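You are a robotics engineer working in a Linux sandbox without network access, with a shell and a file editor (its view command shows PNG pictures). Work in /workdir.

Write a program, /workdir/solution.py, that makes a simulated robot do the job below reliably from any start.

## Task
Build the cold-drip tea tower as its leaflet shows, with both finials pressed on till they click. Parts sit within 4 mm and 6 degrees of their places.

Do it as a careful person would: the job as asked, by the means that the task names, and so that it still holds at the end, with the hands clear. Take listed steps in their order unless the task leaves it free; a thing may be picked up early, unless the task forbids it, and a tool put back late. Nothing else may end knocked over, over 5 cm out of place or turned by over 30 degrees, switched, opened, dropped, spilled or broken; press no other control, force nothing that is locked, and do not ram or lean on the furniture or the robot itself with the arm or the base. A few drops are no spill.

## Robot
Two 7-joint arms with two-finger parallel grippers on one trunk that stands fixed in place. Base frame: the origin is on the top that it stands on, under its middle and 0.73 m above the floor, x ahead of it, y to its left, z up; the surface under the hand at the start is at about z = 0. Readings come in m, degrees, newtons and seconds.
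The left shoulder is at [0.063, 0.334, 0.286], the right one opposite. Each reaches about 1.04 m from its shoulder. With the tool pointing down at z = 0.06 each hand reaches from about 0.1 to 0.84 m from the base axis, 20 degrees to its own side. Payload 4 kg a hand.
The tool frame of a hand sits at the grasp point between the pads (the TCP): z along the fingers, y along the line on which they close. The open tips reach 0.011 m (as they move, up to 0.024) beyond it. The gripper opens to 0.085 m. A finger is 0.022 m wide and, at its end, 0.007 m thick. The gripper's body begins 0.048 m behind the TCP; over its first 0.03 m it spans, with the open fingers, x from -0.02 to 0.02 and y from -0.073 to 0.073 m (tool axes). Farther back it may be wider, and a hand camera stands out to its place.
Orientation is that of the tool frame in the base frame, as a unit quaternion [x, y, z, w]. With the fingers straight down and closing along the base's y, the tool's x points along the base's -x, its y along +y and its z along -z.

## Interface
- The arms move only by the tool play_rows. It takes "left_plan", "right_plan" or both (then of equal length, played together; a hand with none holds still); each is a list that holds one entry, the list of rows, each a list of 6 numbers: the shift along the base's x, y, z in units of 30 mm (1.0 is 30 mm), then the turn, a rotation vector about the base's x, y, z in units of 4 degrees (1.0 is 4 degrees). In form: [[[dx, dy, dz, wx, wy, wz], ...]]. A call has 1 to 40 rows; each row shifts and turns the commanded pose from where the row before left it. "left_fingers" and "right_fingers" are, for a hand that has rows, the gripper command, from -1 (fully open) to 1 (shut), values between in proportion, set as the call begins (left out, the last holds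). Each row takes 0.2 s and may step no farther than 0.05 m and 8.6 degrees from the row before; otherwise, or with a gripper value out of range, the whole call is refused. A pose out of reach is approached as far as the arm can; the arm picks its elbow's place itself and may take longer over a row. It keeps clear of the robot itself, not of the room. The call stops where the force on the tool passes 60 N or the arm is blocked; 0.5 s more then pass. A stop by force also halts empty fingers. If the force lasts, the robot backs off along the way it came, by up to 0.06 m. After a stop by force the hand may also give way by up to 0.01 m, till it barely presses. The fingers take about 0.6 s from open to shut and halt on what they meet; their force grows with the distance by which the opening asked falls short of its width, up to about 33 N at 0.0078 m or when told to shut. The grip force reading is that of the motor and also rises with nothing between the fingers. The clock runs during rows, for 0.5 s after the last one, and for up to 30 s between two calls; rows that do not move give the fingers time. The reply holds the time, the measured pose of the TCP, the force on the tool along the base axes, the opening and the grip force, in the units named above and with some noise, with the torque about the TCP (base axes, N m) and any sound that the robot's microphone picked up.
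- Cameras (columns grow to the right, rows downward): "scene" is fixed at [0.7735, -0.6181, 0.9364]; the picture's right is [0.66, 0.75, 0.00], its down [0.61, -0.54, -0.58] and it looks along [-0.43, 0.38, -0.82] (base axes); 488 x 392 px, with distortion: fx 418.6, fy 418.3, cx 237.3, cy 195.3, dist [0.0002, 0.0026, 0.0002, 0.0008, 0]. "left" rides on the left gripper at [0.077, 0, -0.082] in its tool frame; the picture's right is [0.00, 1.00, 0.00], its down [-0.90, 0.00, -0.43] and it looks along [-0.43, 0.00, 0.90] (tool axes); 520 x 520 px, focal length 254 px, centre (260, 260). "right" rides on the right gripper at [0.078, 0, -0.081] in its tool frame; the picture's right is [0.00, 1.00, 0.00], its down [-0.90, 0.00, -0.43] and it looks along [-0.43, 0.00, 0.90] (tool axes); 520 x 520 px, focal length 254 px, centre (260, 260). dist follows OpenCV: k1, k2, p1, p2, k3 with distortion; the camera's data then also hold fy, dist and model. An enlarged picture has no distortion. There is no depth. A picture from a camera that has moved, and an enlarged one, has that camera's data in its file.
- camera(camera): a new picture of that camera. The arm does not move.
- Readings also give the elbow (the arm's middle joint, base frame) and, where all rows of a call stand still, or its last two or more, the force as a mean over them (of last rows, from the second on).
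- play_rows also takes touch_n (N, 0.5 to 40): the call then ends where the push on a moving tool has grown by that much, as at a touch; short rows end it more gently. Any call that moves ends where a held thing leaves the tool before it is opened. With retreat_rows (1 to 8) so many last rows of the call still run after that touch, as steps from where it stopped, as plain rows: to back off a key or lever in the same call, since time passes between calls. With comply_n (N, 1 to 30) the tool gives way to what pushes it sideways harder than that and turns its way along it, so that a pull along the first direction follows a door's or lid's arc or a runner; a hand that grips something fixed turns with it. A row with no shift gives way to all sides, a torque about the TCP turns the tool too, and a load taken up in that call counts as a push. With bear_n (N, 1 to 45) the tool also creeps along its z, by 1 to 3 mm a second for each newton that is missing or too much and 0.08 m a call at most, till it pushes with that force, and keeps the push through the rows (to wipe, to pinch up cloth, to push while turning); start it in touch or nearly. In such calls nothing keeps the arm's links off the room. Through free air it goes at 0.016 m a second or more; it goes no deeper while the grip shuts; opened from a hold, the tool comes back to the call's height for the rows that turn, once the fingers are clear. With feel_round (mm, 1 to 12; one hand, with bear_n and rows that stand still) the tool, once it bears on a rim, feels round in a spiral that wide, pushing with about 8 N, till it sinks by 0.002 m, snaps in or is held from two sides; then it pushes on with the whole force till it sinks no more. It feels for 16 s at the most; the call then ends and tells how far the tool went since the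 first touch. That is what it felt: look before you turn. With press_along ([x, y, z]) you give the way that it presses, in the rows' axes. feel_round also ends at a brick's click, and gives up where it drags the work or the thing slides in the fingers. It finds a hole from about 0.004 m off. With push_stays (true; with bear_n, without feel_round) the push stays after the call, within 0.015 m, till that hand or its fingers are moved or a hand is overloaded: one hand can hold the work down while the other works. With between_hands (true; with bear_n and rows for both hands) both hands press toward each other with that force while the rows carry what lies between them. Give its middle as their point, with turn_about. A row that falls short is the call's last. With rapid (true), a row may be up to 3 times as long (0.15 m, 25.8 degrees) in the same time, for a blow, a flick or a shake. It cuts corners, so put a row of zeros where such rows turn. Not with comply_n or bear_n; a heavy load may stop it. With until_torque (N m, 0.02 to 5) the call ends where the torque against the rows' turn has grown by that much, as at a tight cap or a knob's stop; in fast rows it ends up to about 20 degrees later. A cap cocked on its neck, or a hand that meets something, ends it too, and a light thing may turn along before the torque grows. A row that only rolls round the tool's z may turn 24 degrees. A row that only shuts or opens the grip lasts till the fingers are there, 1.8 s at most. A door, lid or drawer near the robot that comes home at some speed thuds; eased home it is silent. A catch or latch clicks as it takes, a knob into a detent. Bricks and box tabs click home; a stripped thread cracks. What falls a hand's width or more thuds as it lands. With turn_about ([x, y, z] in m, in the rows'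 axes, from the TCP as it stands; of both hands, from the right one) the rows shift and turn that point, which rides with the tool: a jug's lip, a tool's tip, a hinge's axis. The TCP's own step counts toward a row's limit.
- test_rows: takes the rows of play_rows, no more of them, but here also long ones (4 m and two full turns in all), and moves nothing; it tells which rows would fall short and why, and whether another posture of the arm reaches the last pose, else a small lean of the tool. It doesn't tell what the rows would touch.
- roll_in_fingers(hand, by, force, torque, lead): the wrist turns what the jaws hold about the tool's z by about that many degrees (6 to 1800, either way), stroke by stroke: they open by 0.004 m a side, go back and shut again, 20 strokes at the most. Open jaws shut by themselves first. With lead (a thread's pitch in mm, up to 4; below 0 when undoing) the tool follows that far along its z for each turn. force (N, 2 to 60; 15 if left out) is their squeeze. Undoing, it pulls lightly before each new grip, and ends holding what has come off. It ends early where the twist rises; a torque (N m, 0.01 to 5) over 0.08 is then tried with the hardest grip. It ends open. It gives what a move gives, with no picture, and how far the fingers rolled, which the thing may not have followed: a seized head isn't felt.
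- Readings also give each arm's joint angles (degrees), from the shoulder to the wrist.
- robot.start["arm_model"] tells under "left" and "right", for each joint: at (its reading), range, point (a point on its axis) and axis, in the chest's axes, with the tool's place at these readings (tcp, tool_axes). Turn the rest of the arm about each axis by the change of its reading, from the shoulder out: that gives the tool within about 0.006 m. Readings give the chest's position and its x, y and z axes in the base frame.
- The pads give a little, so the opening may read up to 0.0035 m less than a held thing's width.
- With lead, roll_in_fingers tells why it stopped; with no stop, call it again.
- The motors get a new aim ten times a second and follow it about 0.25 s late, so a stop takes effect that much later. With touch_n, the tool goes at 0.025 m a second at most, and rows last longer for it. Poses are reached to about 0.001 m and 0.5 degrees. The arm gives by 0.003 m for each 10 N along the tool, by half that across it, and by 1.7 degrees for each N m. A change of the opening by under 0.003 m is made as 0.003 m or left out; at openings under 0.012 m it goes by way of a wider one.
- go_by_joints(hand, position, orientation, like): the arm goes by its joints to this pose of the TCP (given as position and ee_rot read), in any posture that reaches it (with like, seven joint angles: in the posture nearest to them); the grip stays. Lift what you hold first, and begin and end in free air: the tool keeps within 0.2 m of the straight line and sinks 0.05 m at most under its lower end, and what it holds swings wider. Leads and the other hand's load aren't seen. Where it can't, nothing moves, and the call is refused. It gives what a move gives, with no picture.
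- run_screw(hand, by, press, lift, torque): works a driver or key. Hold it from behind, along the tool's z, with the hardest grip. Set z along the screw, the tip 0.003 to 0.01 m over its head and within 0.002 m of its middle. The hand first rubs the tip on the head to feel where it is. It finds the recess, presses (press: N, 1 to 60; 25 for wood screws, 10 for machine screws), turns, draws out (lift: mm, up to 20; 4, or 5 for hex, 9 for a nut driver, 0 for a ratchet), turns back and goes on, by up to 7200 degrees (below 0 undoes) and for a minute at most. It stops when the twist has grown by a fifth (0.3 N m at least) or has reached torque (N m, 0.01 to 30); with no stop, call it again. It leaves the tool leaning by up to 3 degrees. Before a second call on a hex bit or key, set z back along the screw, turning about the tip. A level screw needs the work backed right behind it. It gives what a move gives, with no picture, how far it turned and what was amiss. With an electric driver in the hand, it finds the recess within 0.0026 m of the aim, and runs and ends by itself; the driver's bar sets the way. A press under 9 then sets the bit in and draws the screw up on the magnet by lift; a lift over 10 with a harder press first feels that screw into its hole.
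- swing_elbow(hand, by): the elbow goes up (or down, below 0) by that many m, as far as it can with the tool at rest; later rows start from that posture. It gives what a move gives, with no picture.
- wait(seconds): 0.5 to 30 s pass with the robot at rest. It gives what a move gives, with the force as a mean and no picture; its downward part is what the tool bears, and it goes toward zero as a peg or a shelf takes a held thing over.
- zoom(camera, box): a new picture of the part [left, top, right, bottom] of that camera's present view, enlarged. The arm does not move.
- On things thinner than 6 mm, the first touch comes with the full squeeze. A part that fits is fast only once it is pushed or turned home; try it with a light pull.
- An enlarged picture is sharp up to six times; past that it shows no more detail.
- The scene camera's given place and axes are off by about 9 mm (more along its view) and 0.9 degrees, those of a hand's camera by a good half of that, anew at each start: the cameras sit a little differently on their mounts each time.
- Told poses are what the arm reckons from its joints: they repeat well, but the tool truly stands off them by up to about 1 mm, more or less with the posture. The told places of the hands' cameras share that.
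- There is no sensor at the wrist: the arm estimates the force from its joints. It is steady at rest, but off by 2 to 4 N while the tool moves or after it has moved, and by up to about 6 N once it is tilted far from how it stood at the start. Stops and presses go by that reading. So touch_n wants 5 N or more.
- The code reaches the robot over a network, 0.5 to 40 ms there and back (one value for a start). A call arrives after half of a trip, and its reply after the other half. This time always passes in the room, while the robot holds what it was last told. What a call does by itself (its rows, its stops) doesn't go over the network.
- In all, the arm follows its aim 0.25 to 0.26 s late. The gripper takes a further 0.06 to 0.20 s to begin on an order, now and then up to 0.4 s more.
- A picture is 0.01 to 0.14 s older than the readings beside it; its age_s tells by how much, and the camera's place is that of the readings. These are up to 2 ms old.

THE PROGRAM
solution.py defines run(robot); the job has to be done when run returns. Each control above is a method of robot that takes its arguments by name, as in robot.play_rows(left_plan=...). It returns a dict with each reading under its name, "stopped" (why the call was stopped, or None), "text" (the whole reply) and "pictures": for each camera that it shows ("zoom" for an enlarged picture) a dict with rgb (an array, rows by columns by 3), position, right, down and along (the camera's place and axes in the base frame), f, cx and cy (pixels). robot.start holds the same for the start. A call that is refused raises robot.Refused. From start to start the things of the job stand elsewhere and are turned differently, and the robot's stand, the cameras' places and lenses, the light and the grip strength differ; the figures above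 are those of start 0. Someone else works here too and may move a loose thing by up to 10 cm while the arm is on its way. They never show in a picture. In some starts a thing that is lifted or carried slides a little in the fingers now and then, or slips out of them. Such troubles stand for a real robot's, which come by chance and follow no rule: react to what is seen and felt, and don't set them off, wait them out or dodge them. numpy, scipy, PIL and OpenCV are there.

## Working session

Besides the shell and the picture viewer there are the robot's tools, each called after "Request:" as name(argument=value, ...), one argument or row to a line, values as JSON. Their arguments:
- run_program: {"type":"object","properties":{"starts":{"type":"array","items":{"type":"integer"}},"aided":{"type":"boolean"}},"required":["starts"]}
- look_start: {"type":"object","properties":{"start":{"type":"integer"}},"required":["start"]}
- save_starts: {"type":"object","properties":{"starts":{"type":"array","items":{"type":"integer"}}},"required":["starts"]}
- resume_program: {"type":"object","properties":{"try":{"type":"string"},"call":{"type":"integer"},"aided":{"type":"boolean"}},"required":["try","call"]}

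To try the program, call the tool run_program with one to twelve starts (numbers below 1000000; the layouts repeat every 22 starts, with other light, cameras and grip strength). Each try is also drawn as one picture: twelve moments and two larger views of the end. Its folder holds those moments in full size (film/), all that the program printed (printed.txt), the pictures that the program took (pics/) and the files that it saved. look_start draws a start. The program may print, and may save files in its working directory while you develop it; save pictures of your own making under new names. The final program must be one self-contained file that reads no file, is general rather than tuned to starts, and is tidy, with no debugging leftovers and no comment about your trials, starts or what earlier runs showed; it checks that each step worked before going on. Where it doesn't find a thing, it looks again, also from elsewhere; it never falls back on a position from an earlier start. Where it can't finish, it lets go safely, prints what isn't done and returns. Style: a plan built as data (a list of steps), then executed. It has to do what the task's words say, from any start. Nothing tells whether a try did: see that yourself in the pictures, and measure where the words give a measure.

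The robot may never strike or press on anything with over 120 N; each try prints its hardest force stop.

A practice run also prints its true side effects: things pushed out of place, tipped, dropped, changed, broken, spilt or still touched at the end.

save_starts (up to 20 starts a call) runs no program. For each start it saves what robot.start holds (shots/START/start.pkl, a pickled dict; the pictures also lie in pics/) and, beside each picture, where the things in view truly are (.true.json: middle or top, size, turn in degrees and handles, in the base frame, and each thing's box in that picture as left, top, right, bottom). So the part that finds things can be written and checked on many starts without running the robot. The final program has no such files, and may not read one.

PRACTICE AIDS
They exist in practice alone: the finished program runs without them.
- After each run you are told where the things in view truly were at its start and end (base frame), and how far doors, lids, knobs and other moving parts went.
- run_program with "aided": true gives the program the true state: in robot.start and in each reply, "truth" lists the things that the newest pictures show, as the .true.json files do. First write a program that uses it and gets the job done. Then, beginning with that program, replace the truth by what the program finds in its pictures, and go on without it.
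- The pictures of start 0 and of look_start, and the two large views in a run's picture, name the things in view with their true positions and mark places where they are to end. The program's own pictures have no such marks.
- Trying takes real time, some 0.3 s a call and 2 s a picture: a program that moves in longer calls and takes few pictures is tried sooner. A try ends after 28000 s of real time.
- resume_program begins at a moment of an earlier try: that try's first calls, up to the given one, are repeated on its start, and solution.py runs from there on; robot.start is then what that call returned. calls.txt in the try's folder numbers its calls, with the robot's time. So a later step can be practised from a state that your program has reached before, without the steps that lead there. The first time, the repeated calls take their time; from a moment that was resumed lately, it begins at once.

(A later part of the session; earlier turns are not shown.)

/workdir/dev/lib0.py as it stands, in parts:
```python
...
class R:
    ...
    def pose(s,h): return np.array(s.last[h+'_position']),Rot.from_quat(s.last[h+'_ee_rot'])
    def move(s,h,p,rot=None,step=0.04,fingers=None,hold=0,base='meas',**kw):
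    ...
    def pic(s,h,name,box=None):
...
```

View /workdir/dev/a.png

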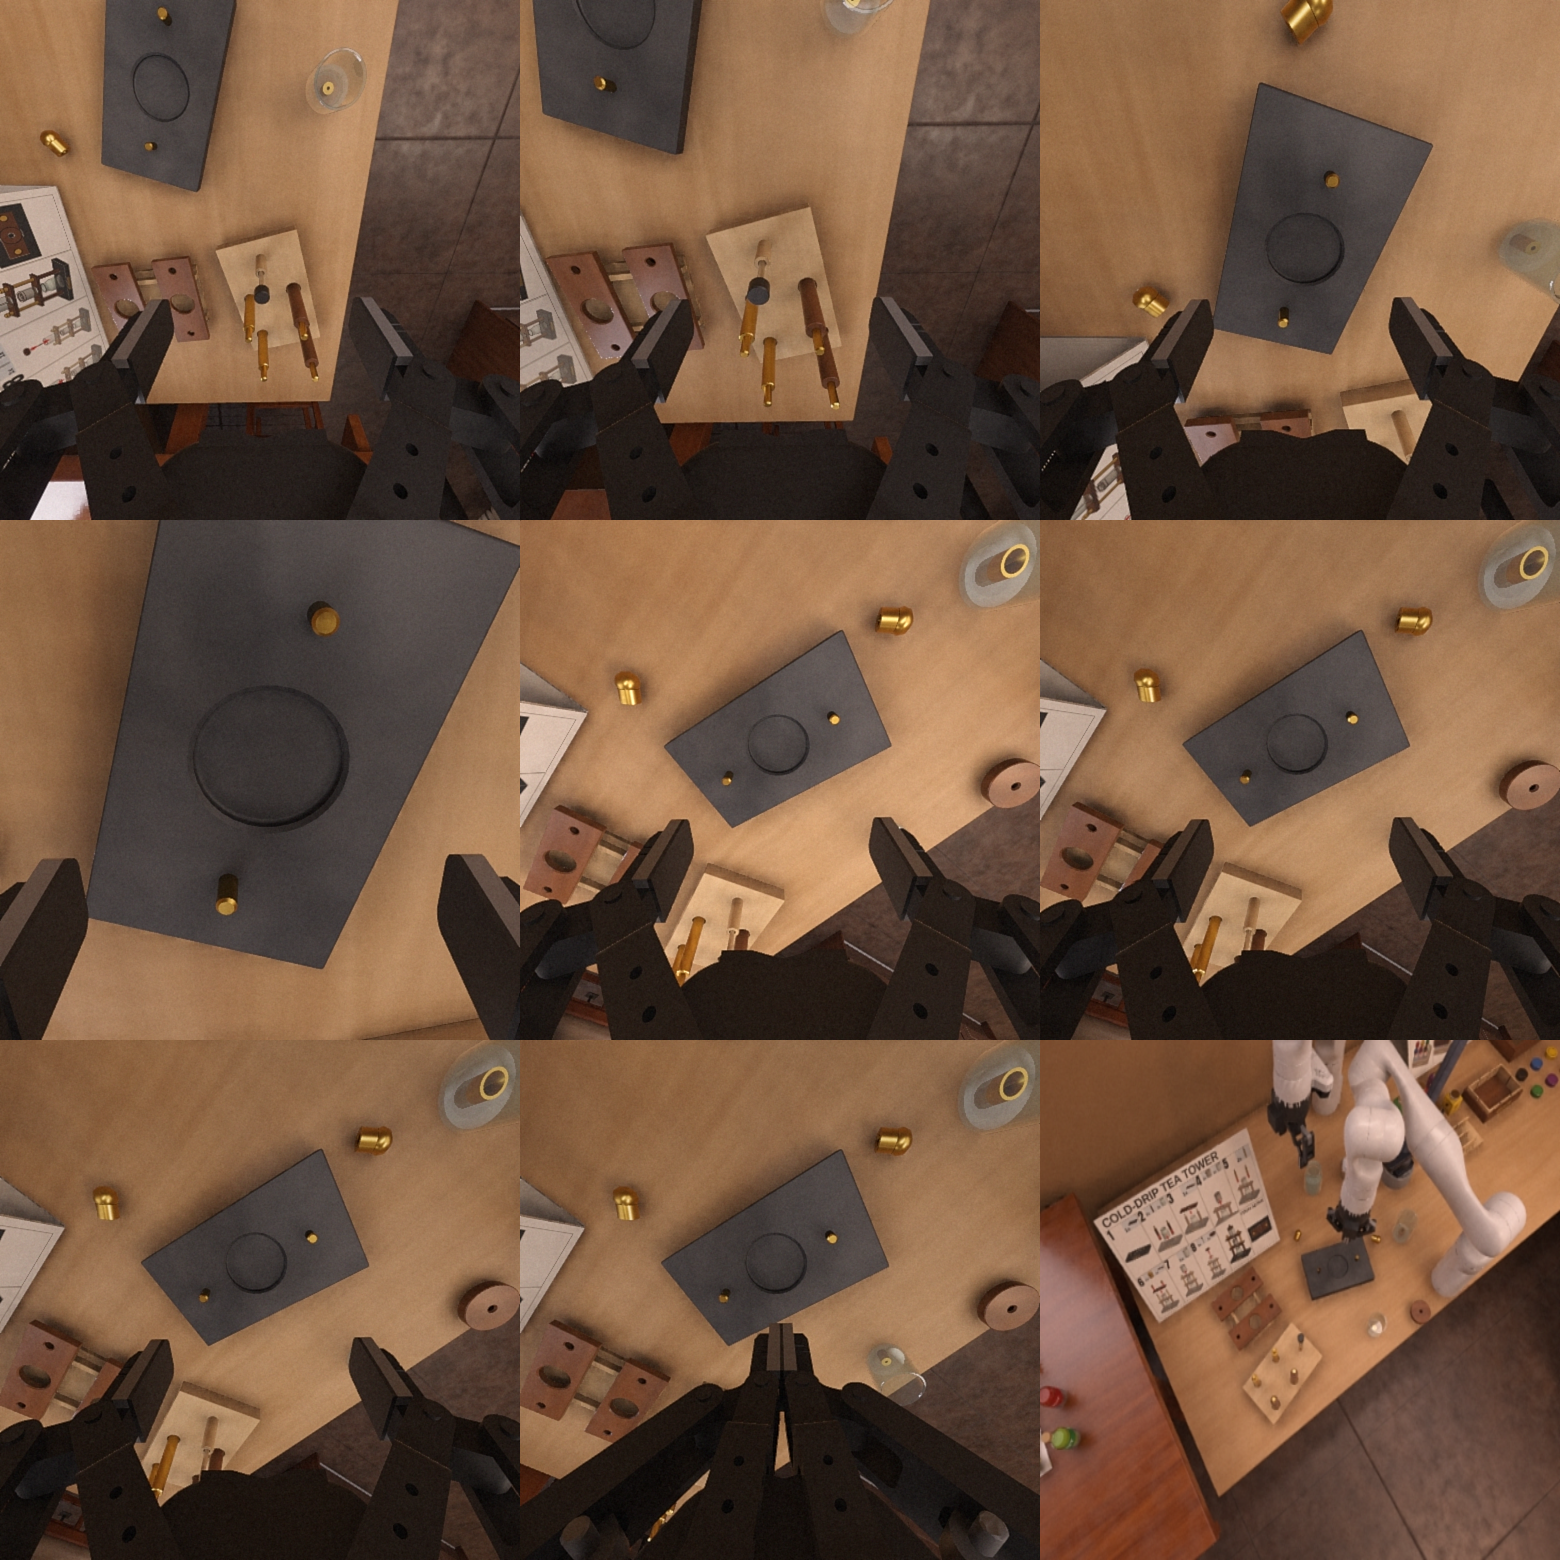

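View /workdir/runs/005_start1/film.png

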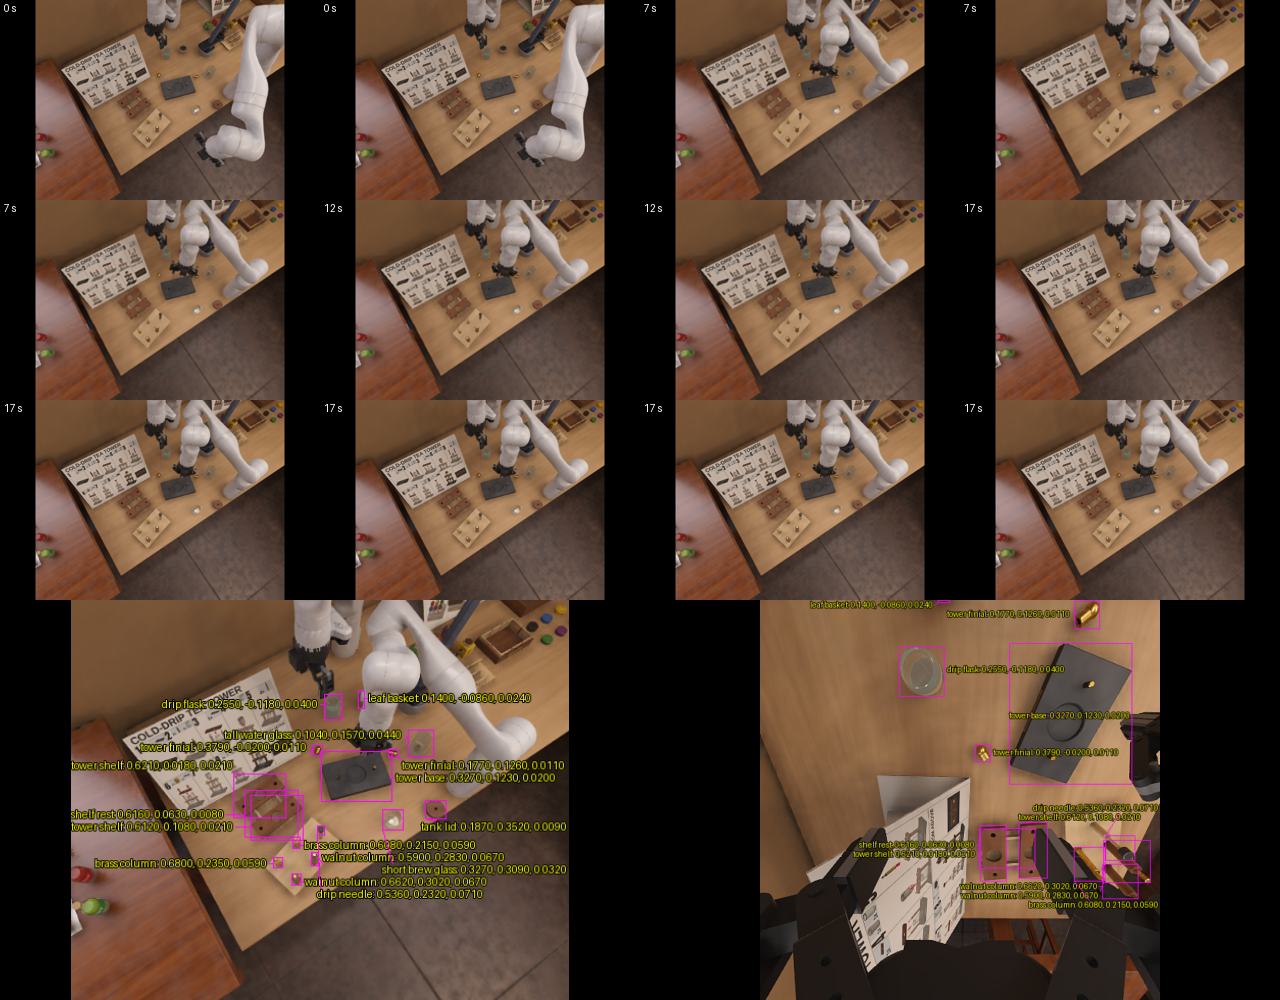

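```bash
cd /workdir; cat > dev/kin0.py <<'E'
def frame(az,tilt=0):
    "camera side towards az; tilt>0 leans the wrist towards the camera side"
    return Rot.from_euler('z',az,degrees=True)*Rot.from_euler('y',tilt,degrees=True)*Rot.from_quat([1,0,0,0])
def ik(h,p,rot):
    m=1 if h=='left' else -1
    Rm=rot.as_matrix(); W=np.array(p)-0.3095*Rm[:,2]-np.array([0.06,0.33*m,0.2858])
    off=0.0246; rho=np.hypot(W[0],W[1]); r=np.sqrt(rho**2-off**2); az=np.arctan2(W[1],W[0])-m*np.arcsin(off/rho)
    a,b=0.4208,0.3143; c=(r*r+W[2]**2-a*a-b*b)/(2*a*b); q4=np.arccos(np.clip(c,-1,1))
    q2=np.arctan2(r,W[2])-np.arctan2(b*np.sin(q4),a+b*np.cos(q4))
    M=(Rot.from_euler('ZY',[az,q2+q4]).inv()*rot*Rot.from_euler('z',np.pi)).as_euler('ZYZ')
    q=np.degrees([-m*az,q2,0,q4,m*M[0],M[1],m*M[2]])
    return q
def go(s,h,p,rot):
    q=ik(h,p,rot); t=time.time()
    try: s.last=s.r.go_by_joints(hand=h,position=list(map(float,p)),orientation=list(rot.as_quat()),like=list(q))
    except s.r.Refused as e:
        print('refused',p,q.round(0),e); return False
    a,r=s.pose(h)
    print('go',h,np.round(p,3),'err',((a-p)*1000).round(1),(r*rot.inv()).as_rotvec(degrees=True).round(2),q.round(0),s.last[h+'_joint angles'],s.last['stopped'],round(time.time()-t,1),s.last['time'])
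    return True
R.go=go
def camat(h,target,dist,az,tilt):
    rot=frame(az,tilt); cam=np.array(target)-dist*rot.apply([-0.43,0,0.903])
    return cam-rot.apply([0.077,0,-0.082]),rot
E
cat dev/lib0.py dev/kin0.py > solution.py; cat >> solution.py <<'E'
def run(robot):
    r=R(robot)
    r.move('left',r.pose('left')[0]+[0,0,0.1]); r.move('right',r.pose('right')[0]+[0,0,0.1])
    r.go('right',[0.40,-0.25,0.42],frame(10)); print(r.last['text'])
    n=[0]
    def look(name,target,dist,az,tilt,zoom=0,h='left'):
        p,rot=camat(h,target,dist,az,tilt)
        up=r.pose(h)[0].copy()
        if up[2]<0.22: up[2]=0.22; r.move(h,up)
        hi=p.copy(); hi[2]=max(hi[2],0.22)
        if not r.go(h,hi,rot): return
        r.move(h,p,rot,hold=2)
        r.pic(h,name)
        if zoom: r.pic(h,name+'z',[260-260/zoom,260-260/zoom,260+260/zoom,260+260/zoom])
    B=[0.327,0.123,0.02]
    for i,(az,t) in enumerate([(-40,0),(50,0),(-130,0),(110,0),(-40,-25),(50,20),(140,35)]):
        look(f'base{i}',B,0.25,az,t)
    look('mast0',[0.0,0,0.2],0.45,0,40)
    look('mast1',[0.0,0,0.2],0.4,60,45)
    look('rack0',[0.61,0.25,0.08],0.28,90,20,2)
    look('rack1',[0.61,0.25,0.08],0.28,110,45,2)
    look('rack2',[0.61,0.25,0.08],0.25,0,-25,2)
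    look('shelf0',[0.612,0.06,0.026],0.25,60,-25,2)
    look('brew0',[0.327,0.309,0.03],0.22,0,-25,3)
    look('brew1',[0.327,0.309,0.03],0.22,70,45,3)
    look('brew2',[0.327,0.309,0.03],0.22,0,0,3)
    look('lid0',[0.187,0.352,0.01],0.25,20,35,4)
    look('water0',[0.104,0.157,0.044],0.25,-20,35,2.5)
    look('water1',[0.104,0.157,0.044],0.25,-20,0,2.5)
    look('fin0',[0.379,-0.02,0.011],0.2,30,-25,6)
    look('fin1',[0.379,-0.02,0.011],0.2,60,20,6)
    look('flask0',[0.255,-0.118,0.04],0.25,60,35,2.5)
    look('flask1',[0.255,-0.118,0.04],0.25,30,-20,2.5)
    look('bask0',[0.14,-0.086,0.024],0.28,30,30,3.5)
    look('bask1',[0.14,-0.086,0.024],0.22,0,-10,3)
    r.move('left',r.pose('left')[0]+[0.1,0.1,0.15])
    r.go('left',[0.45,0.35,0.40],frame(80,0))
    r.go('right',[0.45,-0.0,0.40],frame(-90,65))
    r.pic('right','grip0')
    r.go('left',[0.45,0.25,0.35],frame(0,0))
    r.pic('right','grip1')
    r.go('left',[0.45,0.25,0.35],frame(-90,0))
    r.pic('right','grip2')
    r.move('left',r.pose('left')[0],fingers=0.5,hold=3)
    r.pic('right','grip3')
E
```

```text
(no output)
```

Request:
run_program(
  starts=[1],
  aided=true,
)

```text
start 1: the program ran to its end; ended at 195 s after 121 calls; force stops 0; side effects: none; picture: runs/006_start1/film.png
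truly, at the start (base frame, m): tower base middle [0.327, 0.123, 0.02], turned -17.0 degrees; drip flask middle [0.255, -0.118, 0.04], turned 109.0 degrees; walnut column middle [0.662, 0.302, 0.067], turned -165.0 degrees; brass column middle [0.68, 0.235, 0.059], turned -165.0 degrees; tower shelf middle [0.612, 0.108, 0.021], turned -174.0 degrees; walnut column middle [0.59, 0.283, 0.067], turned -165.0 degrees; brass column middle [0.608, 0.215, 0.059], turned -165.0 degrees; tower shelf middle [0.621, 0.018, 0.021], turned -174.0 degrees; short brew glass middle [0.327, 0.309, 0.032], turned 163.0 degrees; leaf basket middle [0.14, -0.086, 0.024], turned 147.0 degrees; tall water glass middle [0.104, 0.157, 0.044], turned -171.0 degrees; tank lid middle [0.187, 0.352, 0.009], turned 147.0 degrees; drip needle middle [0.536, 0.232, 0.071], turned -165.0 degrees; tower finial middle [0.379, -0.02, 0.011], turned 35.0 degrees; tower finial middle [0.177, 0.126, 0.011], turned -52.0 degrees; leaflet middle [0.64, -0.142, 0.133], turned 179.0 degrees
truly, at the end (base frame, m): tower base middle [0.327, 0.123, 0.02], turned -17.0 degrees; drip flask middle [0.255, -0.118, 0.04], turned 109.0 degrees; walnut column middle [0.662, 0.302, 0.067], turned -165.0 degrees; brass column middle [0.68, 0.235, 0.059], turned -165.0 degrees; tower shelf middle [0.612, 0.108, 0.021], turned -174.0 degrees; walnut column middle [0.59, 0.283, 0.067], turned -165.0 degrees; brass column middle [0.608, 0.215, 0.059], turned -165.0 degrees; tower shelf middle [0.621, 0.018, 0.021], turned -174.0 degrees; short brew glass middle [0.327, 0.309, 0.032], turned 163.0 degrees; leaf basket middle [0.14, -0.086, 0.024], turned 147.0 degrees; tall water glass middle [0.104, 0.157, 0.044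], turned -171.0 degrees; tank lid middle [0.187, 0.352, 0.009], turned 147.0 degrees; drip needle middle [0.536, 0.232, 0.071], turned -165.0 degrees; tower finial middle [0.379, -0.02, 0.011], turned 35.0 degrees; tower finial middle [0.177, 0.126, 0.011], turned -52.0 degrees; column rack middle [0.606, 0.251, 0.033], turned -165.0 degrees
 162.9
pic flask1 0.93 ['stopped', 'text', 'taken', 'truth', 'pictures']
pic flask1z 0.62 ['stopped', 'text', '2.50 times; it has an f, cx and cy of its own', 'truth', 'pictures']
left -> [ 0.237 -0.128  0.22 ] err [ 0.2 -0.2  0. ] [-0.02  0.13 -0.13] F [-0.4, -0.4, -0.3] op 0.0852 0.0 None [] 0.75 163.7
go left [ 0.247 -0.024  0.22 ] err [-0.2 -0.5 -0.2] [-0.07  0.24  0.01] [ 44.  24.   0. 102. -32.  67. -58.] [39.6, 23.8, -1.4, 102.0, -30.2, 68.1, -56.0] None 4.8 167.4
left -> [ 0.2465 -0.0245  0.1503] err [-0.5  0.9  0. ] [ 0.38 -0.27 -0.2 ] F [0.8, -2.1, 0.0] op 0.0852 0.0 None [] 1.26 168.7
pic bask0 0.67 ['stopped', 'text', 'taken', 'truth', 'pictures']
pic bask0z 0.56 ['stopped', 'text', '3.50 times; it has an f, cx and cy of its own', 'truth', 'pictures']
left -> [ 0.246  -0.0236  0.22  ] err [ 0.3 -0.2  0.7] [-0.05 -0.13  0.14] F [0.2, -0.7, 0.0] op 0.0852 0.2 None [] 0.89 169.8
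go left [ 0.137 -0.086  0.22 ] err [-0.7 -0.1  0.3] [-0.13 -0.1   0.22] [ 90.  20.   0. 100.  11.  61. -96.] [85.2, 20.0, -2.1, 99.8, 12.4, 60.2, -93.5] None 2.8 172.6
left -> [ 0.1371 -0.086   0.1419] err [0.2 0.6 0.1] [ 0.25  0.02 -0.21] F [0.4, -1.1, 1.5] op 0.0852 0.1 None [] 1.55 173.9
pic bask1 0.64 ['stopped', 'text', 'taken', 'truth', 'pictures']
pic bask1z 0.52 ['stopped', 'text', '3.00 times; it has an f, cx and cy of its own', 'truth', 'pictures']
left -> [0.2373 0.0146 0.292 ] err [ 0.2 -0.1 -0.2] [-0.11  0.   -0.01] F [-0.8, -0.9, 0.7] op 0.0852 0.1 None [] 2.31 175.8
go left [0.45 0.35 0.4 ] err [-0.2  0.3 -0.2] [ 0.15 -0.18  0.02] [  1.  10.   0.  78.   0.  92. -81.] [0.4, 10.2, 4.3, 78.1, -0.6, 91.5, -76.2] None 3.2 179.8
go right [ 0.45 -0.    0.4 ] err [ 0.  -0.3 -0.4] [ 0.04  0.31 -0.19] [ 11.  17.   0. 104. -73.  69. -65.] [9.4, 16.7, 3.1, 103.6, -71.6, 72.9, -64.4] None 3.2 184.0
pic grip0 1.28 ['stopped', 'text', 'taken', 'truth', 'pictures']
go left [0.45 0.25 0.35] err [ 0.  -0.1 -0.1] [ 0.23  0.11 -0.23] [ 15.  12.   0.  85.   0.  83. -15.] [11.1, 12.0, -0.7, 85.0, 0.4, 83.2, -11.6] None 4.1 188.0
pic grip1 0.63 ['stopped', 'text', 'taken', 'truth', 'pictures']
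go left [0.45 0.25 0.35] err [ 0.3 -0.2  0. ] [ 0.   -0.16  0.16] [15. 12.  0. 85.  0. 83. 75.] [10.6, 11.8, -1.0, 85.2, 0.2, 82.9, 78.2] None 5.6 193.2
pic grip2 0.63 ['stopped', 'text', 'taken', 'truth', 'pictures']
left -> [0.4503 0.2498 0.35  ] err [0.1 0.  0. ] [0. 0. 0.] F [-0.1, 0.2, 0.5] op 0.0208 0.1 None [] 3.55 195.2
pic grip3 1.3 ['stopped', 'text', 'taken', 'truth', 'pictures']
```

```bash
cd /workdir/runs/006_start1; grep -E "^go|refused" printed.txt | cut -c1-190 | head -16; cat > /workdir/dev/tile.py <<'E'
import cv2,numpy as np,sys
# tile.py cols size files...
c=int(sys.argv[1]); S=int(sys.argv[2]); ims=[]
for n in sys.argv[3:]:
    im=cv2.imread(n if n.endswith('.png') else n+'.png')
    if im is None: continue
    h,w=im.shape[:2]; im=cv2.resize(im,(S,int(S*h/w)),interpolation=cv2.INTER_AREA if S<w else cv2.INTER_CUBIC)
    o=np.zeros((S,S,3),np.uint8); o[:min(S,len(im))]=im[:S]
    cv2.putText(o,n.split('/')[-1][-28:],(3,14),0,0.5,(0,255,0),1); ims.append(o)
while len(ims)%c: ims.append(ims[0]*0)
cv2.imwrite('/workdir/dev/a.png',np.vstack([np.hstack(ims[i:i+c]) for i in range(0,len(ims),c)]))
E
python3 /workdir/dev/tile.py 4 480 mast0 mast1 rack0z rack1z brew0z brew1z lid0z water0z fin0z fin1z flask0z bask0z grip0 grip1 grip2 grip3
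```

```text
go right [ 0.4  -0.25  0.42] err [-0.4 -0.2 -0.3] [-0.01  0.11 -0.02] [17.  5.  0. 81. -0. 94. -7.] [20.2, 4.8, 8.1, 80.9, -0.7, 94.6, -2.2] None 8.8 9.9
go left [0.35  0.103 0.22 ] err [ 0.2 -0.2  0.1] [0.15 0.07 0.23] [ 42.  14.   0. 108.  -0.  58.  -2.] [36.6, 14.0, -1.6, 107.6, 0.5, 58.6, 1.4] None 7.1 17.9
go left [0.347 0.146 0.22 ] err [ 0.3 -0.2 -0.1] [-0.26  0.01 -0.2 ] [ 37.  10.   0. 112.   0.  57. -87.] [36.2, 10.3, 4.6, 112.5, -1.3, 57.2, -80.7] None 5.0 25.0
go left [0.307 0.1   0.22 ] err [ 0.1 -0.1 -0.2] [ 0.05 -0.1   0.16] [ 47.  10.   0. 113.   0.  57.  83.] [39.7, 10.3, -3.7, 112.6, 0.9, 57.2, 86.0] None 13.7 36.5
go left [0.317 0.152 0.22 ] err [-0.1 -0.1 -0.2] [-0.07 -0.09 -0.21] [  39.    7.    0.  117.    0.   56. -149.] [40.0, 6.7, 6.0, 117.0, -0.8, 56.2, -143.4] None 10.8 51.0
go left [0.302 0.144 0.22 ] err [0.8 0.1 0.3] [0.08 0.03 0.24] [ 44. -10.   0. 139.   4.  26.  -7.] [43.7, -9.5, 7.0, 139.0, -0.3, 25.6, 3.4] None 8.0 61.4
go left [0.377 0.183 0.22 ] err [-0.1 -0.6 -0.4] [-0.15  0.14  0.  ] [ 13.  18.   0. 106. -19.  67. -54.] [9.9, 18.1, 0.6, 105.9, -18.9, 67.8, -50.3] None 10.2 73.7
refused [0.24469944 0.19205837 0.22      ] [ 53. -30.   0. 154.  19.  23. 151.] it found no way there; nothing moved
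go left [0.298 0.    0.374] err [-0.2  0.4  0.1] [0.08 0.13 0.22] [ 40.  34.   0.  61. -27. 116. -45.] [36.3, 33.8, -1.1, 60.9, -25.3, 116.6, -42.7] None 3.5 79.1
go left [0.132 0.229 0.33 ] err [0.3 0.1 0.2] [ 0.01 -0.16  0.07] [-19. -10.   0. 129. -28.  97. -35.] [-20.2, -10.3, 5.1, 128.9, -23.5, 99.5, -30.8] None 3.5 84.0
go left [0.61  0.349 0.226] err [ 0.6 -0.1  0.1] [ 0.13 -0.01 -0.08] [-10.  39.   0.  69. -20.  77. -74.] [-12.4, 39.0, 0.9, 68.7, -20.4, 77.8, -71.4] None 3.7 88.4
go left [0.558 0.392 0.22 ] err [-0.1 -0.1  0.3] [0.04 0.04 0.1 ] [-30.  36.   0.  90. -48.  71. -57.] [-31.8, 36.0, 1.0, 90.4, -46.8, 73.0, -55.1] None 1.6 91.6
go left [0.577 0.25  0.223] err [-0.4  0.3  0. ] [ 0.05  0.18 -0.22] [ 15.  19.   0. 106.  12.  31. -25.] [8.6, 19.1, -3.6, 105.8, 11.6, 31.3, -20.3] None 3.8 97.4
go left [0.595 0.031 0.22 ] err [ 0.2 -0.   0.3] [-0.2   0.08 -0.05] [  43.   49.    0.   53.   24.   85. -107.] [42.1, 48.7, 2.8, 52.7, 22.5, 83.7, -103.7] None 5.1 103.5
go left [0.294 0.309 0.22 ] err [-0.  -0.5  0.6] [-0.14 -0.07  0.09] [ 25. -22.   0. 146.  18.  35. -38.] [-43.0, -27.3, -28.2, 145.0, -31.3, 38.5, 35.9] None 7.4 113.5
go left [0.359 0.398 0.22 ] err [-0.3 -0.3  0. ] [ 0.24 -0.14 -0.23] [-33.  32.   0.  98. -25.  88. -27.] [-35.4, 32.0, 1.2, 98.3, -23.3, 89.6, -24.3] None 6.3 119.5
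```

View /workdir/dev/a.png

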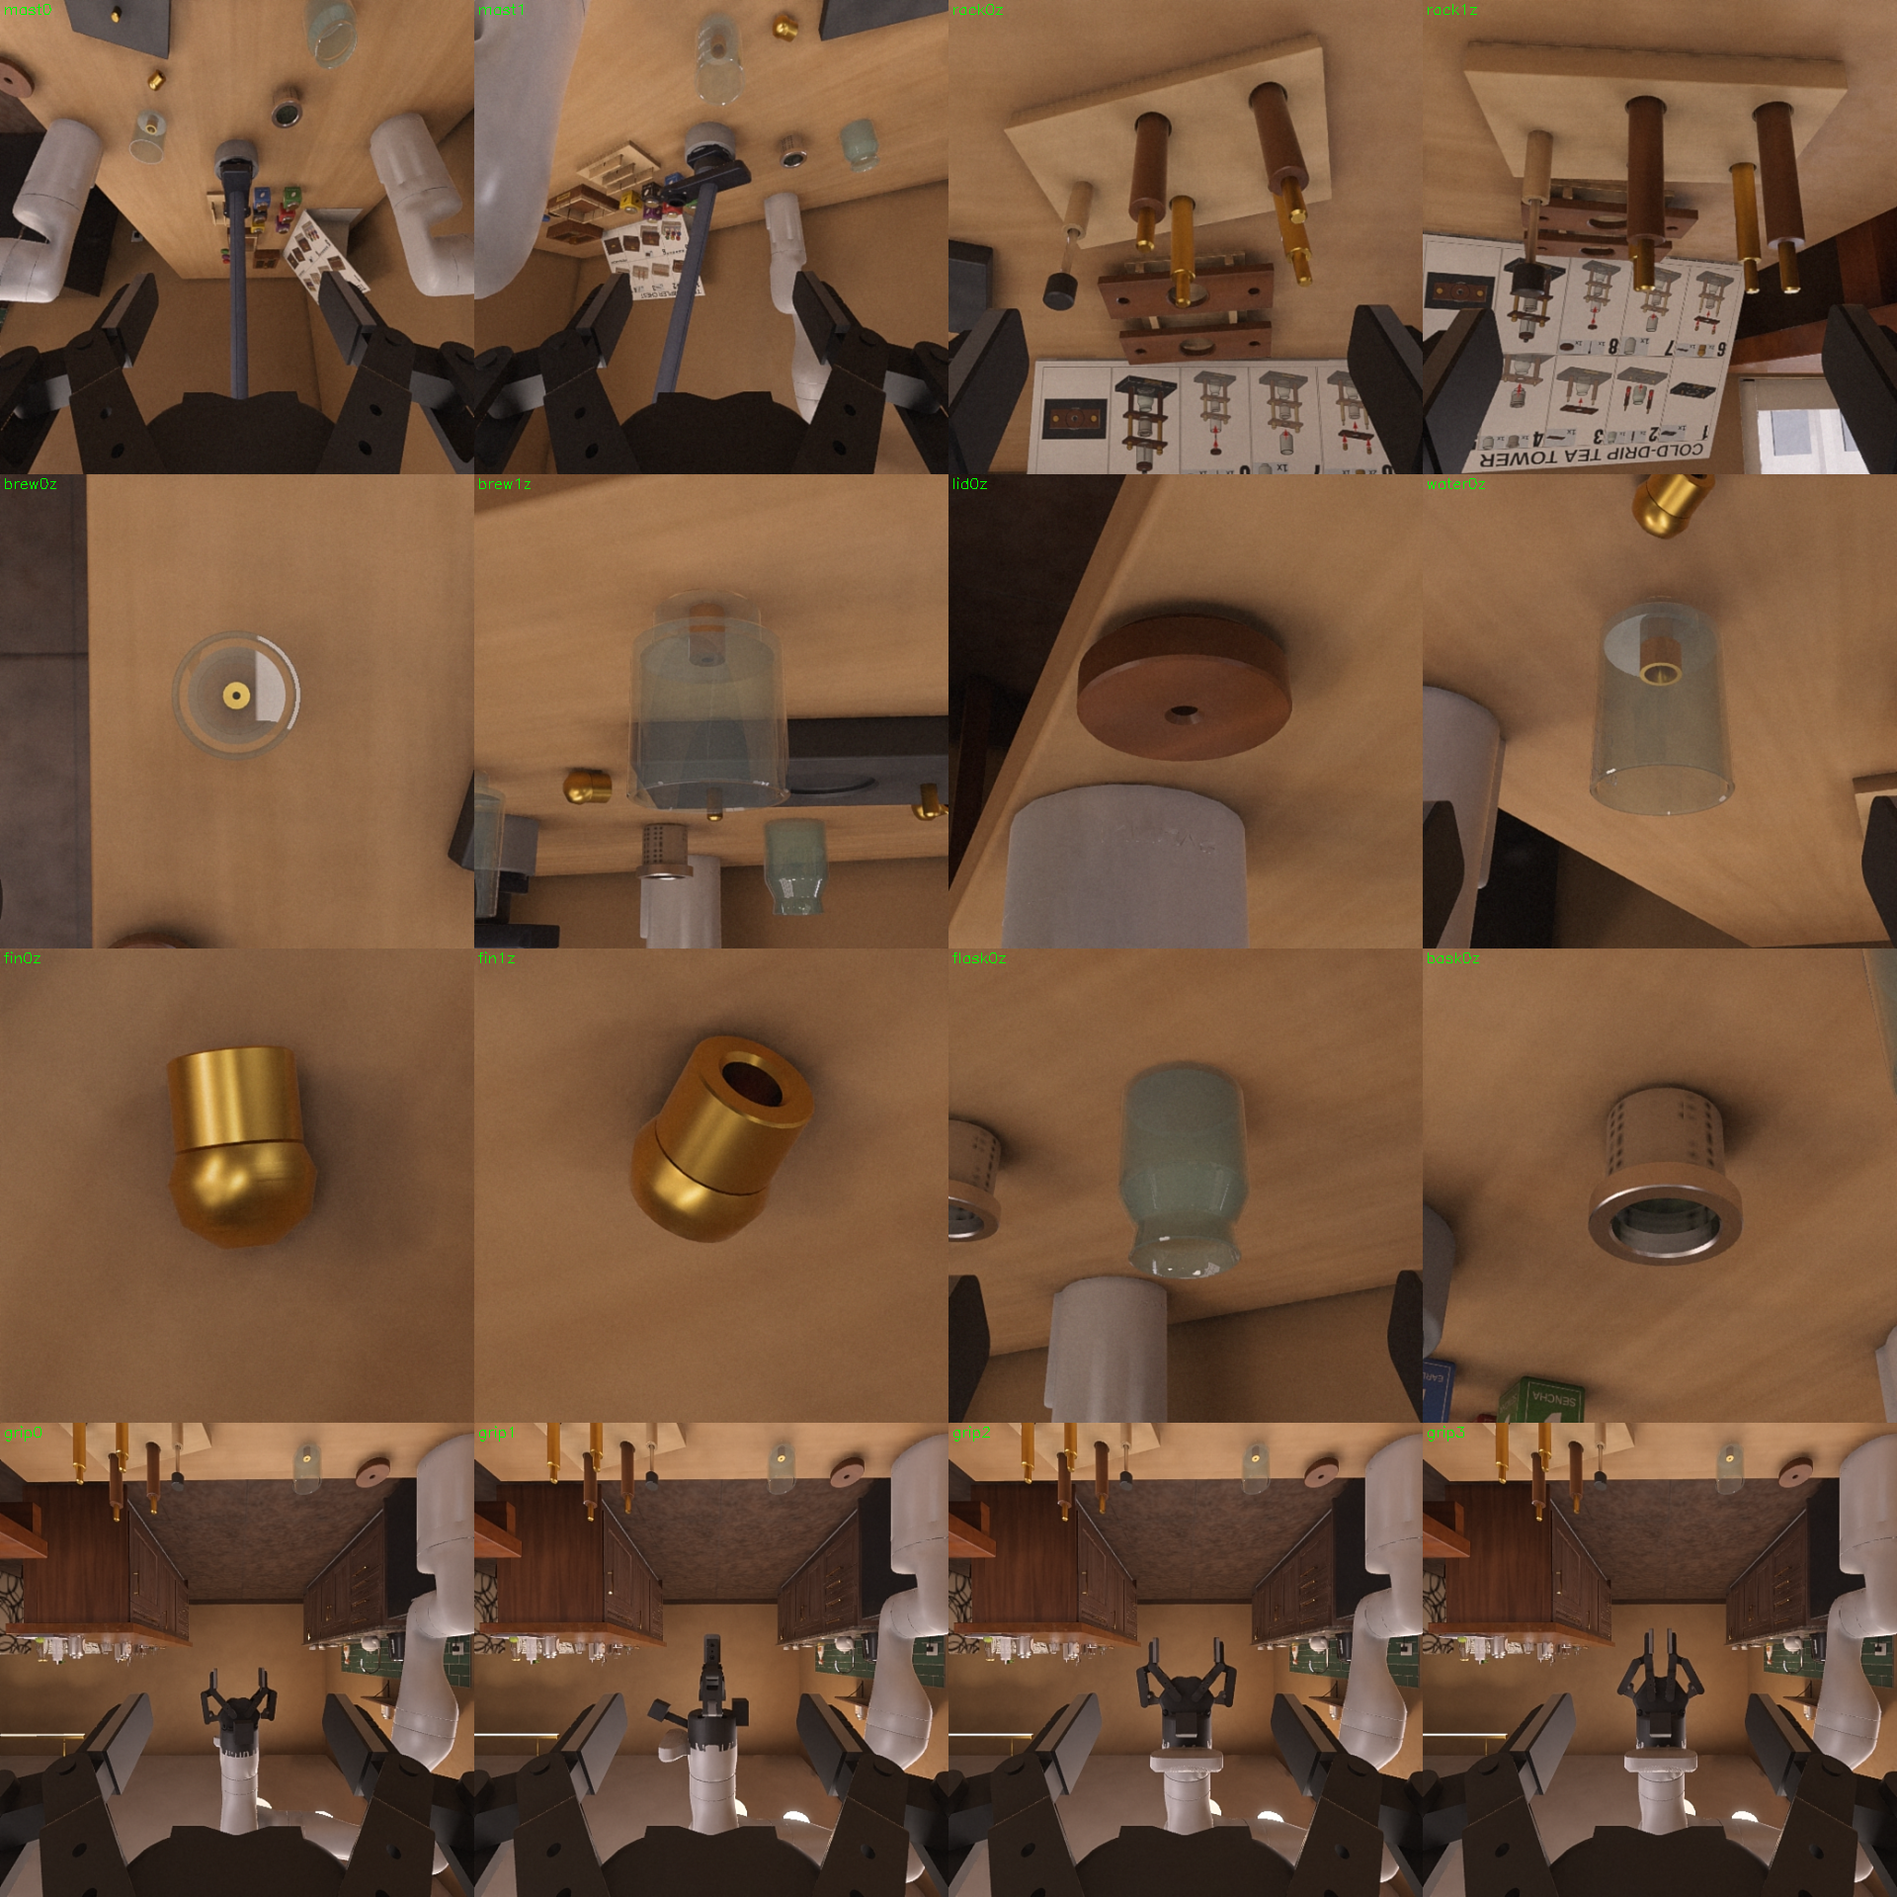

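```bash
cd /workdir; cat > dev/ba.py <<'E'
import numpy as np, cv2, pickle, glob, sys, itertools
from scipy.spatial.transform import Rotation as Rot
from scipy.optimize import least_squares
class V:
    def __init__(s,name):
        d=pickle.load(open(name+'.pkl','rb')); s.name=name; s.d=d
        s.im=cv2.imread(name+'.png'); s.R0=np.stack([d['right'],d['down'],d['along']],1); s.R0=Rot.from_matrix(s.R0).as_matrix(); s.p0=np.array(d['position'])
        s.f=d['f']; s.c=np.array([d['cx'],d['cy']]); s.set(np.zeros(6))
    def set(s,x): s.p=s.p0+s.R0@x[:3]; s.R=s.R0@Rot.from_rotvec(x[3:6]).as_matrix()
    def proj(s,P):
        q=(np.asarray(P)-s.p)@s.R; return q[...,:2]/q[...,2:]*s.f+s.c
    def ray(s,uv):
        uv=np.asarray(uv,float); d=np.concatenate([(uv-s.c)/s.f,np.ones(uv.shape[:-1]+(1,))],-1)@s.R.T; return d/np.linalg.norm(d,axis=-1,keepdims=True)
    def hit(s,uv,z):
        d=s.ray(uv); return s.p+d*((z-s.p[2])/d[...,2:])
if __name__=='__main__':
    D='runs/006_start1/'
    vs=[V(n[:-4]) for n in sorted(glob.glob(D+'*.pkl')) if not n.endswith('z.pkl') and 'grip' not in n]
    sift=cv2.SIFT_create(3000,contrastThreshold=0.012)
    for v in vs:
        g=cv2.cvtColor(v.im,cv2.COLOR_BGR2GRAY); m=np.ones_like(g); m[295:]=0; m[295:420,190:350]=1
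        g=cv2.resize(g,None,fx=2,fy=2,interpolation=cv2.INTER_CUBIC); m=cv2.resize(m,None,fx=2,fy=2)
        k,v.des=sift.detectAndCompute(g,m); v.kp=np.array([p.pt for p in k])/2-0.25-0.125
    M=[]
    for a,b in itertools.combinations(vs,2):
        if np.linalg.norm(a.p-b.p)<0.03: continue
        ms=[m for m,n in cv2.BFMatcher().knnMatch(a.des,b.des,2) if m.distance<0.7*n.distance]
        if not ms: continue
        ua=a.kp[[m.queryIdx for m in ms]]; ub=b.kp[[m.trainIdx for m in ms]]
        M.append((a,b,ua,ub))
    def res(x,M):
        out=[]
        for v in vs: v.set(x)
        for a,b,ua,ub in M:
            da=a.ray(ua+x[6]*0);db=b.ray(ub+x[6]*0); t=b.p-a.p; t/=np.linalg.norm(t); n=np.cross(t,da); n/=np.linalg.norm(n,axis=1)[:,None]
            out.append((n*db).sum(1)*254)
        return out
    x=np.zeros(7)
    for thr in [12,4,2,1.2]:
        M=[(a,b,ua[abs(r)<thr],ub[abs(r)<thr]) for (a,b,ua,ub),r in zip(M,res(x,M)) if (abs(r)<thr).sum()>2]
        s=least_squares(lambda x:np.concatenate(res(x,M)),x,loss='cauchy',f_scale=thr/4,x_scale=0.01); x=s.x
        print(thr,len(s.fun),np.std(s.fun),(x[:3]*1000).round(2),np.degrees(x[3:6]).round(3))
    np.save(D+'cal.npy',x)
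E
python3 dev/ba.py; python3 - <<'E'
import pickle,numpy as np
from scipy.spatial.transform import Rotation as Rot
for s in [0,5]:
  d=pickle.load(open(f'/workdir/shots/{s}/start.pkl','rb'))
  for h in ['left','right']:
    m=d['arm_model'][h]; P=np.array(m['point']+[m['tcp']]); A=np.array(m['axis']); T=np.array(m['tool_axes'])
    for i in range(6,-1,-1):
        r=Rot.from_rotvec(-A[i]/np.linalg.norm(A[i])*np.radians(m['at'][i])); P[i+1:]=r.apply(P[i+1:]-P[i])+P[i]; 
        if i<6: A[i+1:]=r.apply(A[i+1:])
        T=r.apply(T)
    print(h,P.round(4).tolist(),A.round(2).tolist(),T.round(2).tolist())
E
```

```text
12 842 4.153300664932219 [ 0.06  4.28 -3.74] [-0.321  0.061  0.616]
4 607 1.3482413517771377 [-0.11  4.54 -3.97] [-0.343  0.097  0.591]
2 496 0.7521085873856753 [-0.21  4.59 -3.95] [-0.359  0.104  0.594]
1.2 396 0.488077971858943 [-0.27  4.52 -3.83] [-0.38   0.116  0.589]
left [[0.06, 0.33, -0.1283], [0.06, 0.3354, -0.0], [0.06, 0.3418, 0.2104], [0.06, 0.3354, 0.4208], [0.06, 0.3291, 0.6292], [0.06, 0.3288, 0.7351], [0.06, 0.3286, 0.9026], [0.06, 0.3286, 1.0446]] [[0.0, 0.0, -1.0], [0.0, 1.0, 0.0], [-0.0, 0.0, 1.0], [0.0, 1.0, -0.0], [0.0, -0.0, 1.0], [0.0, 1.0, -0.0], [0.0, 0.0, 1.0]] [[-1.0, 0.0, 0.0], [-0.0, -1.0, 0.0], [0.0, 0.0, 1.0]]
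right [[0.06, -0.33, -0.1283], [0.06, -0.3354, 0.0], [0.06, -0.3418, 0.2104], [0.06, -0.3354, 0.4208], [0.06, -0.329, 0.6293], [0.06, -0.3288, 0.7351], [0.06, -0.3287, 0.9025], [0.06, -0.3287, 1.0446]] [[0.0, 0.0, 1.0], [-0.0, 1.0, 0.0], [0.0, 0.0, -1.0], [0.0, 1.0, -0.0], [0.0, -0.0, -1.0], [-0.0, 1.0, -0.0], [0.0, 0.0, -1.0]] [[-1.0, 0.0, -0.0], [-0.0, -1.0, -0.0], [-0.0, -0.0, 1.0]]
left [[0.06, 0.33, -0.1283], [0.0601, 0.3354, 0.0], [0.06, 0.3417, 0.2104], [0.0599, 0.3353, 0.4208], [0.0599, 0.329, 0.6293], [0.0599, 0.3289, 0.7352], [0.0599, 0.3287, 0.9027], [0.06, 0.3286, 1.0447]] [[0.0, 0.0, -1.0], [0.0, 1.0, 0.0], [0.0, 0.0, 1.0], [0.0, 1.0, -0.0], [0.0, 0.0, 1.0], [0.0, 1.0, 0.0], [0.0, 0.0, 1.0]] [[-1.0, 0.0, 0.0], [-0.0, -1.0, 0.0], [0.0, 0.0, 1.0]]
right [[0.06, -0.33, -0.1283], [0.06, -0.3354, -0.0], [0.06, -0.3417, 0.2104], [0.0599, -0.3354, 0.4208], [0.0599, -0.329, 0.6293], [0.06, -0.3288, 0.7352], [0.06, -0.3286, 0.9026], [0.06, -0.3286, 1.0447]] [[0.0, 0.0, 1.0], [0.0, 1.0, 0.0], [0.0, 0.0, -1.0], [0.0, 1.0, 0.0], [0.0, -0.0, -1.0], [0.0, 1.0, 0.0], [0.0, 0.0, -1.0]] [[-1.0, 0.0, -0.0], [-0.0, -1.0, -0.0], [-0.0, -0.0, 1.0]]
```

```bash
cd /workdir; cat > dev/elev.py <<'E'
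import sys; sys.path.insert(0,'/workdir/dev')
from ba import *
def elev(v,c,rmax,z0,z1,px,step=0.01):
    c=np.array([c[0],c[1],0.]); d=c-v.p; d[2]=0; d/=np.linalg.norm(d); s=np.array([d[1],-d[0],0])
    r=np.arange(-rmax,rmax,px); z=np.arange(z1,z0,-px)
    P=c+r[None,:,None]*s+z[:,None,None]*np.array([0,0,1.])
    uv=v.proj(P).astype('f'); im=cv2.remap(v.im,uv[...,0],uv[...,1],cv2.INTER_CUBIC)
    im=np.clip(im.astype('f')*1.4,0,255).astype('u1'); o=im.copy()
    for a in np.arange(-0.2,0.5,step):
        x=int(round((a+rmax)/px)); y=int(round((z1-a)/px))
        cv2.line(o,(x,0),(x,len(z)),(255,255,0),1); cv2.line(o,(0,y),(len(r),y),(255,255,0),1)
        cv2.putText(im,str(int(round(a*1000))),(0,y-2),0,0.4,(0,255,0),1);cv2.putText(o,str(int(round(a*1000))),(0,y-2),0,0.4,(0,255,0),1)
    return cv2.addWeighted(im,0.75,o,0.25,0)
def stack(ims):
    H=max(len(i) for i in ims); return np.hstack([np.vstack([i,np.zeros((H-len(i),)+i.shape[1:],'u1')]) for i in ims])
if __name__=='__main__':
    D='runs/006_start1/'; x=np.load(D+'cal.npy')
    def L(n):
        v=V(D+n); v.set(x); return v
    a=stack([elev(L('rack1z'),(0.590,0.283),0.02,-0.01,0.135,0.0002),elev(L('rack1z'),(0.680,0.235),0.02,-0.01,0.135,0.0002),elev(L('rack1z'),(0.536,0.232),0.02,-0.01,0.135,0.0002),elev(L('brew1z'),(0.327,0.309),0.035,-0.02,0.09,0.0002),elev(L('water0z'),(0.104,0.157),0.04,-0.02,0.12,0.0002),elev(L('flask0z'),(0.255,-0.118),0.04,-0.02,0.11,0.0002)])
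    b=stack([elev(L('bask0z'),(0.14,-0.086),0.04,-0.02,0.08,0.0002),elev(L('lid0z'),(0.187,0.352),0.04,-0.02,0.06,0.0002),elev(L('grip1'),(0.45,0.25),0.13,0.31,0.61,0.0005,0.02),elev(L('grip2'),(0.45,0.25),0.10,0.31,0.61,0.0005,0.02)])
    W=max(a.shape[1],b.shape[1]); pad=lambda i:np.pad(i,((0,0),(0,W-i.shape[1]),(0,0)))
    cv2.imwrite('dev/a.png',np.vstack([pad(a),pad(b)]))
E
python3 dev/elev.py
```

```text
(no output)
```

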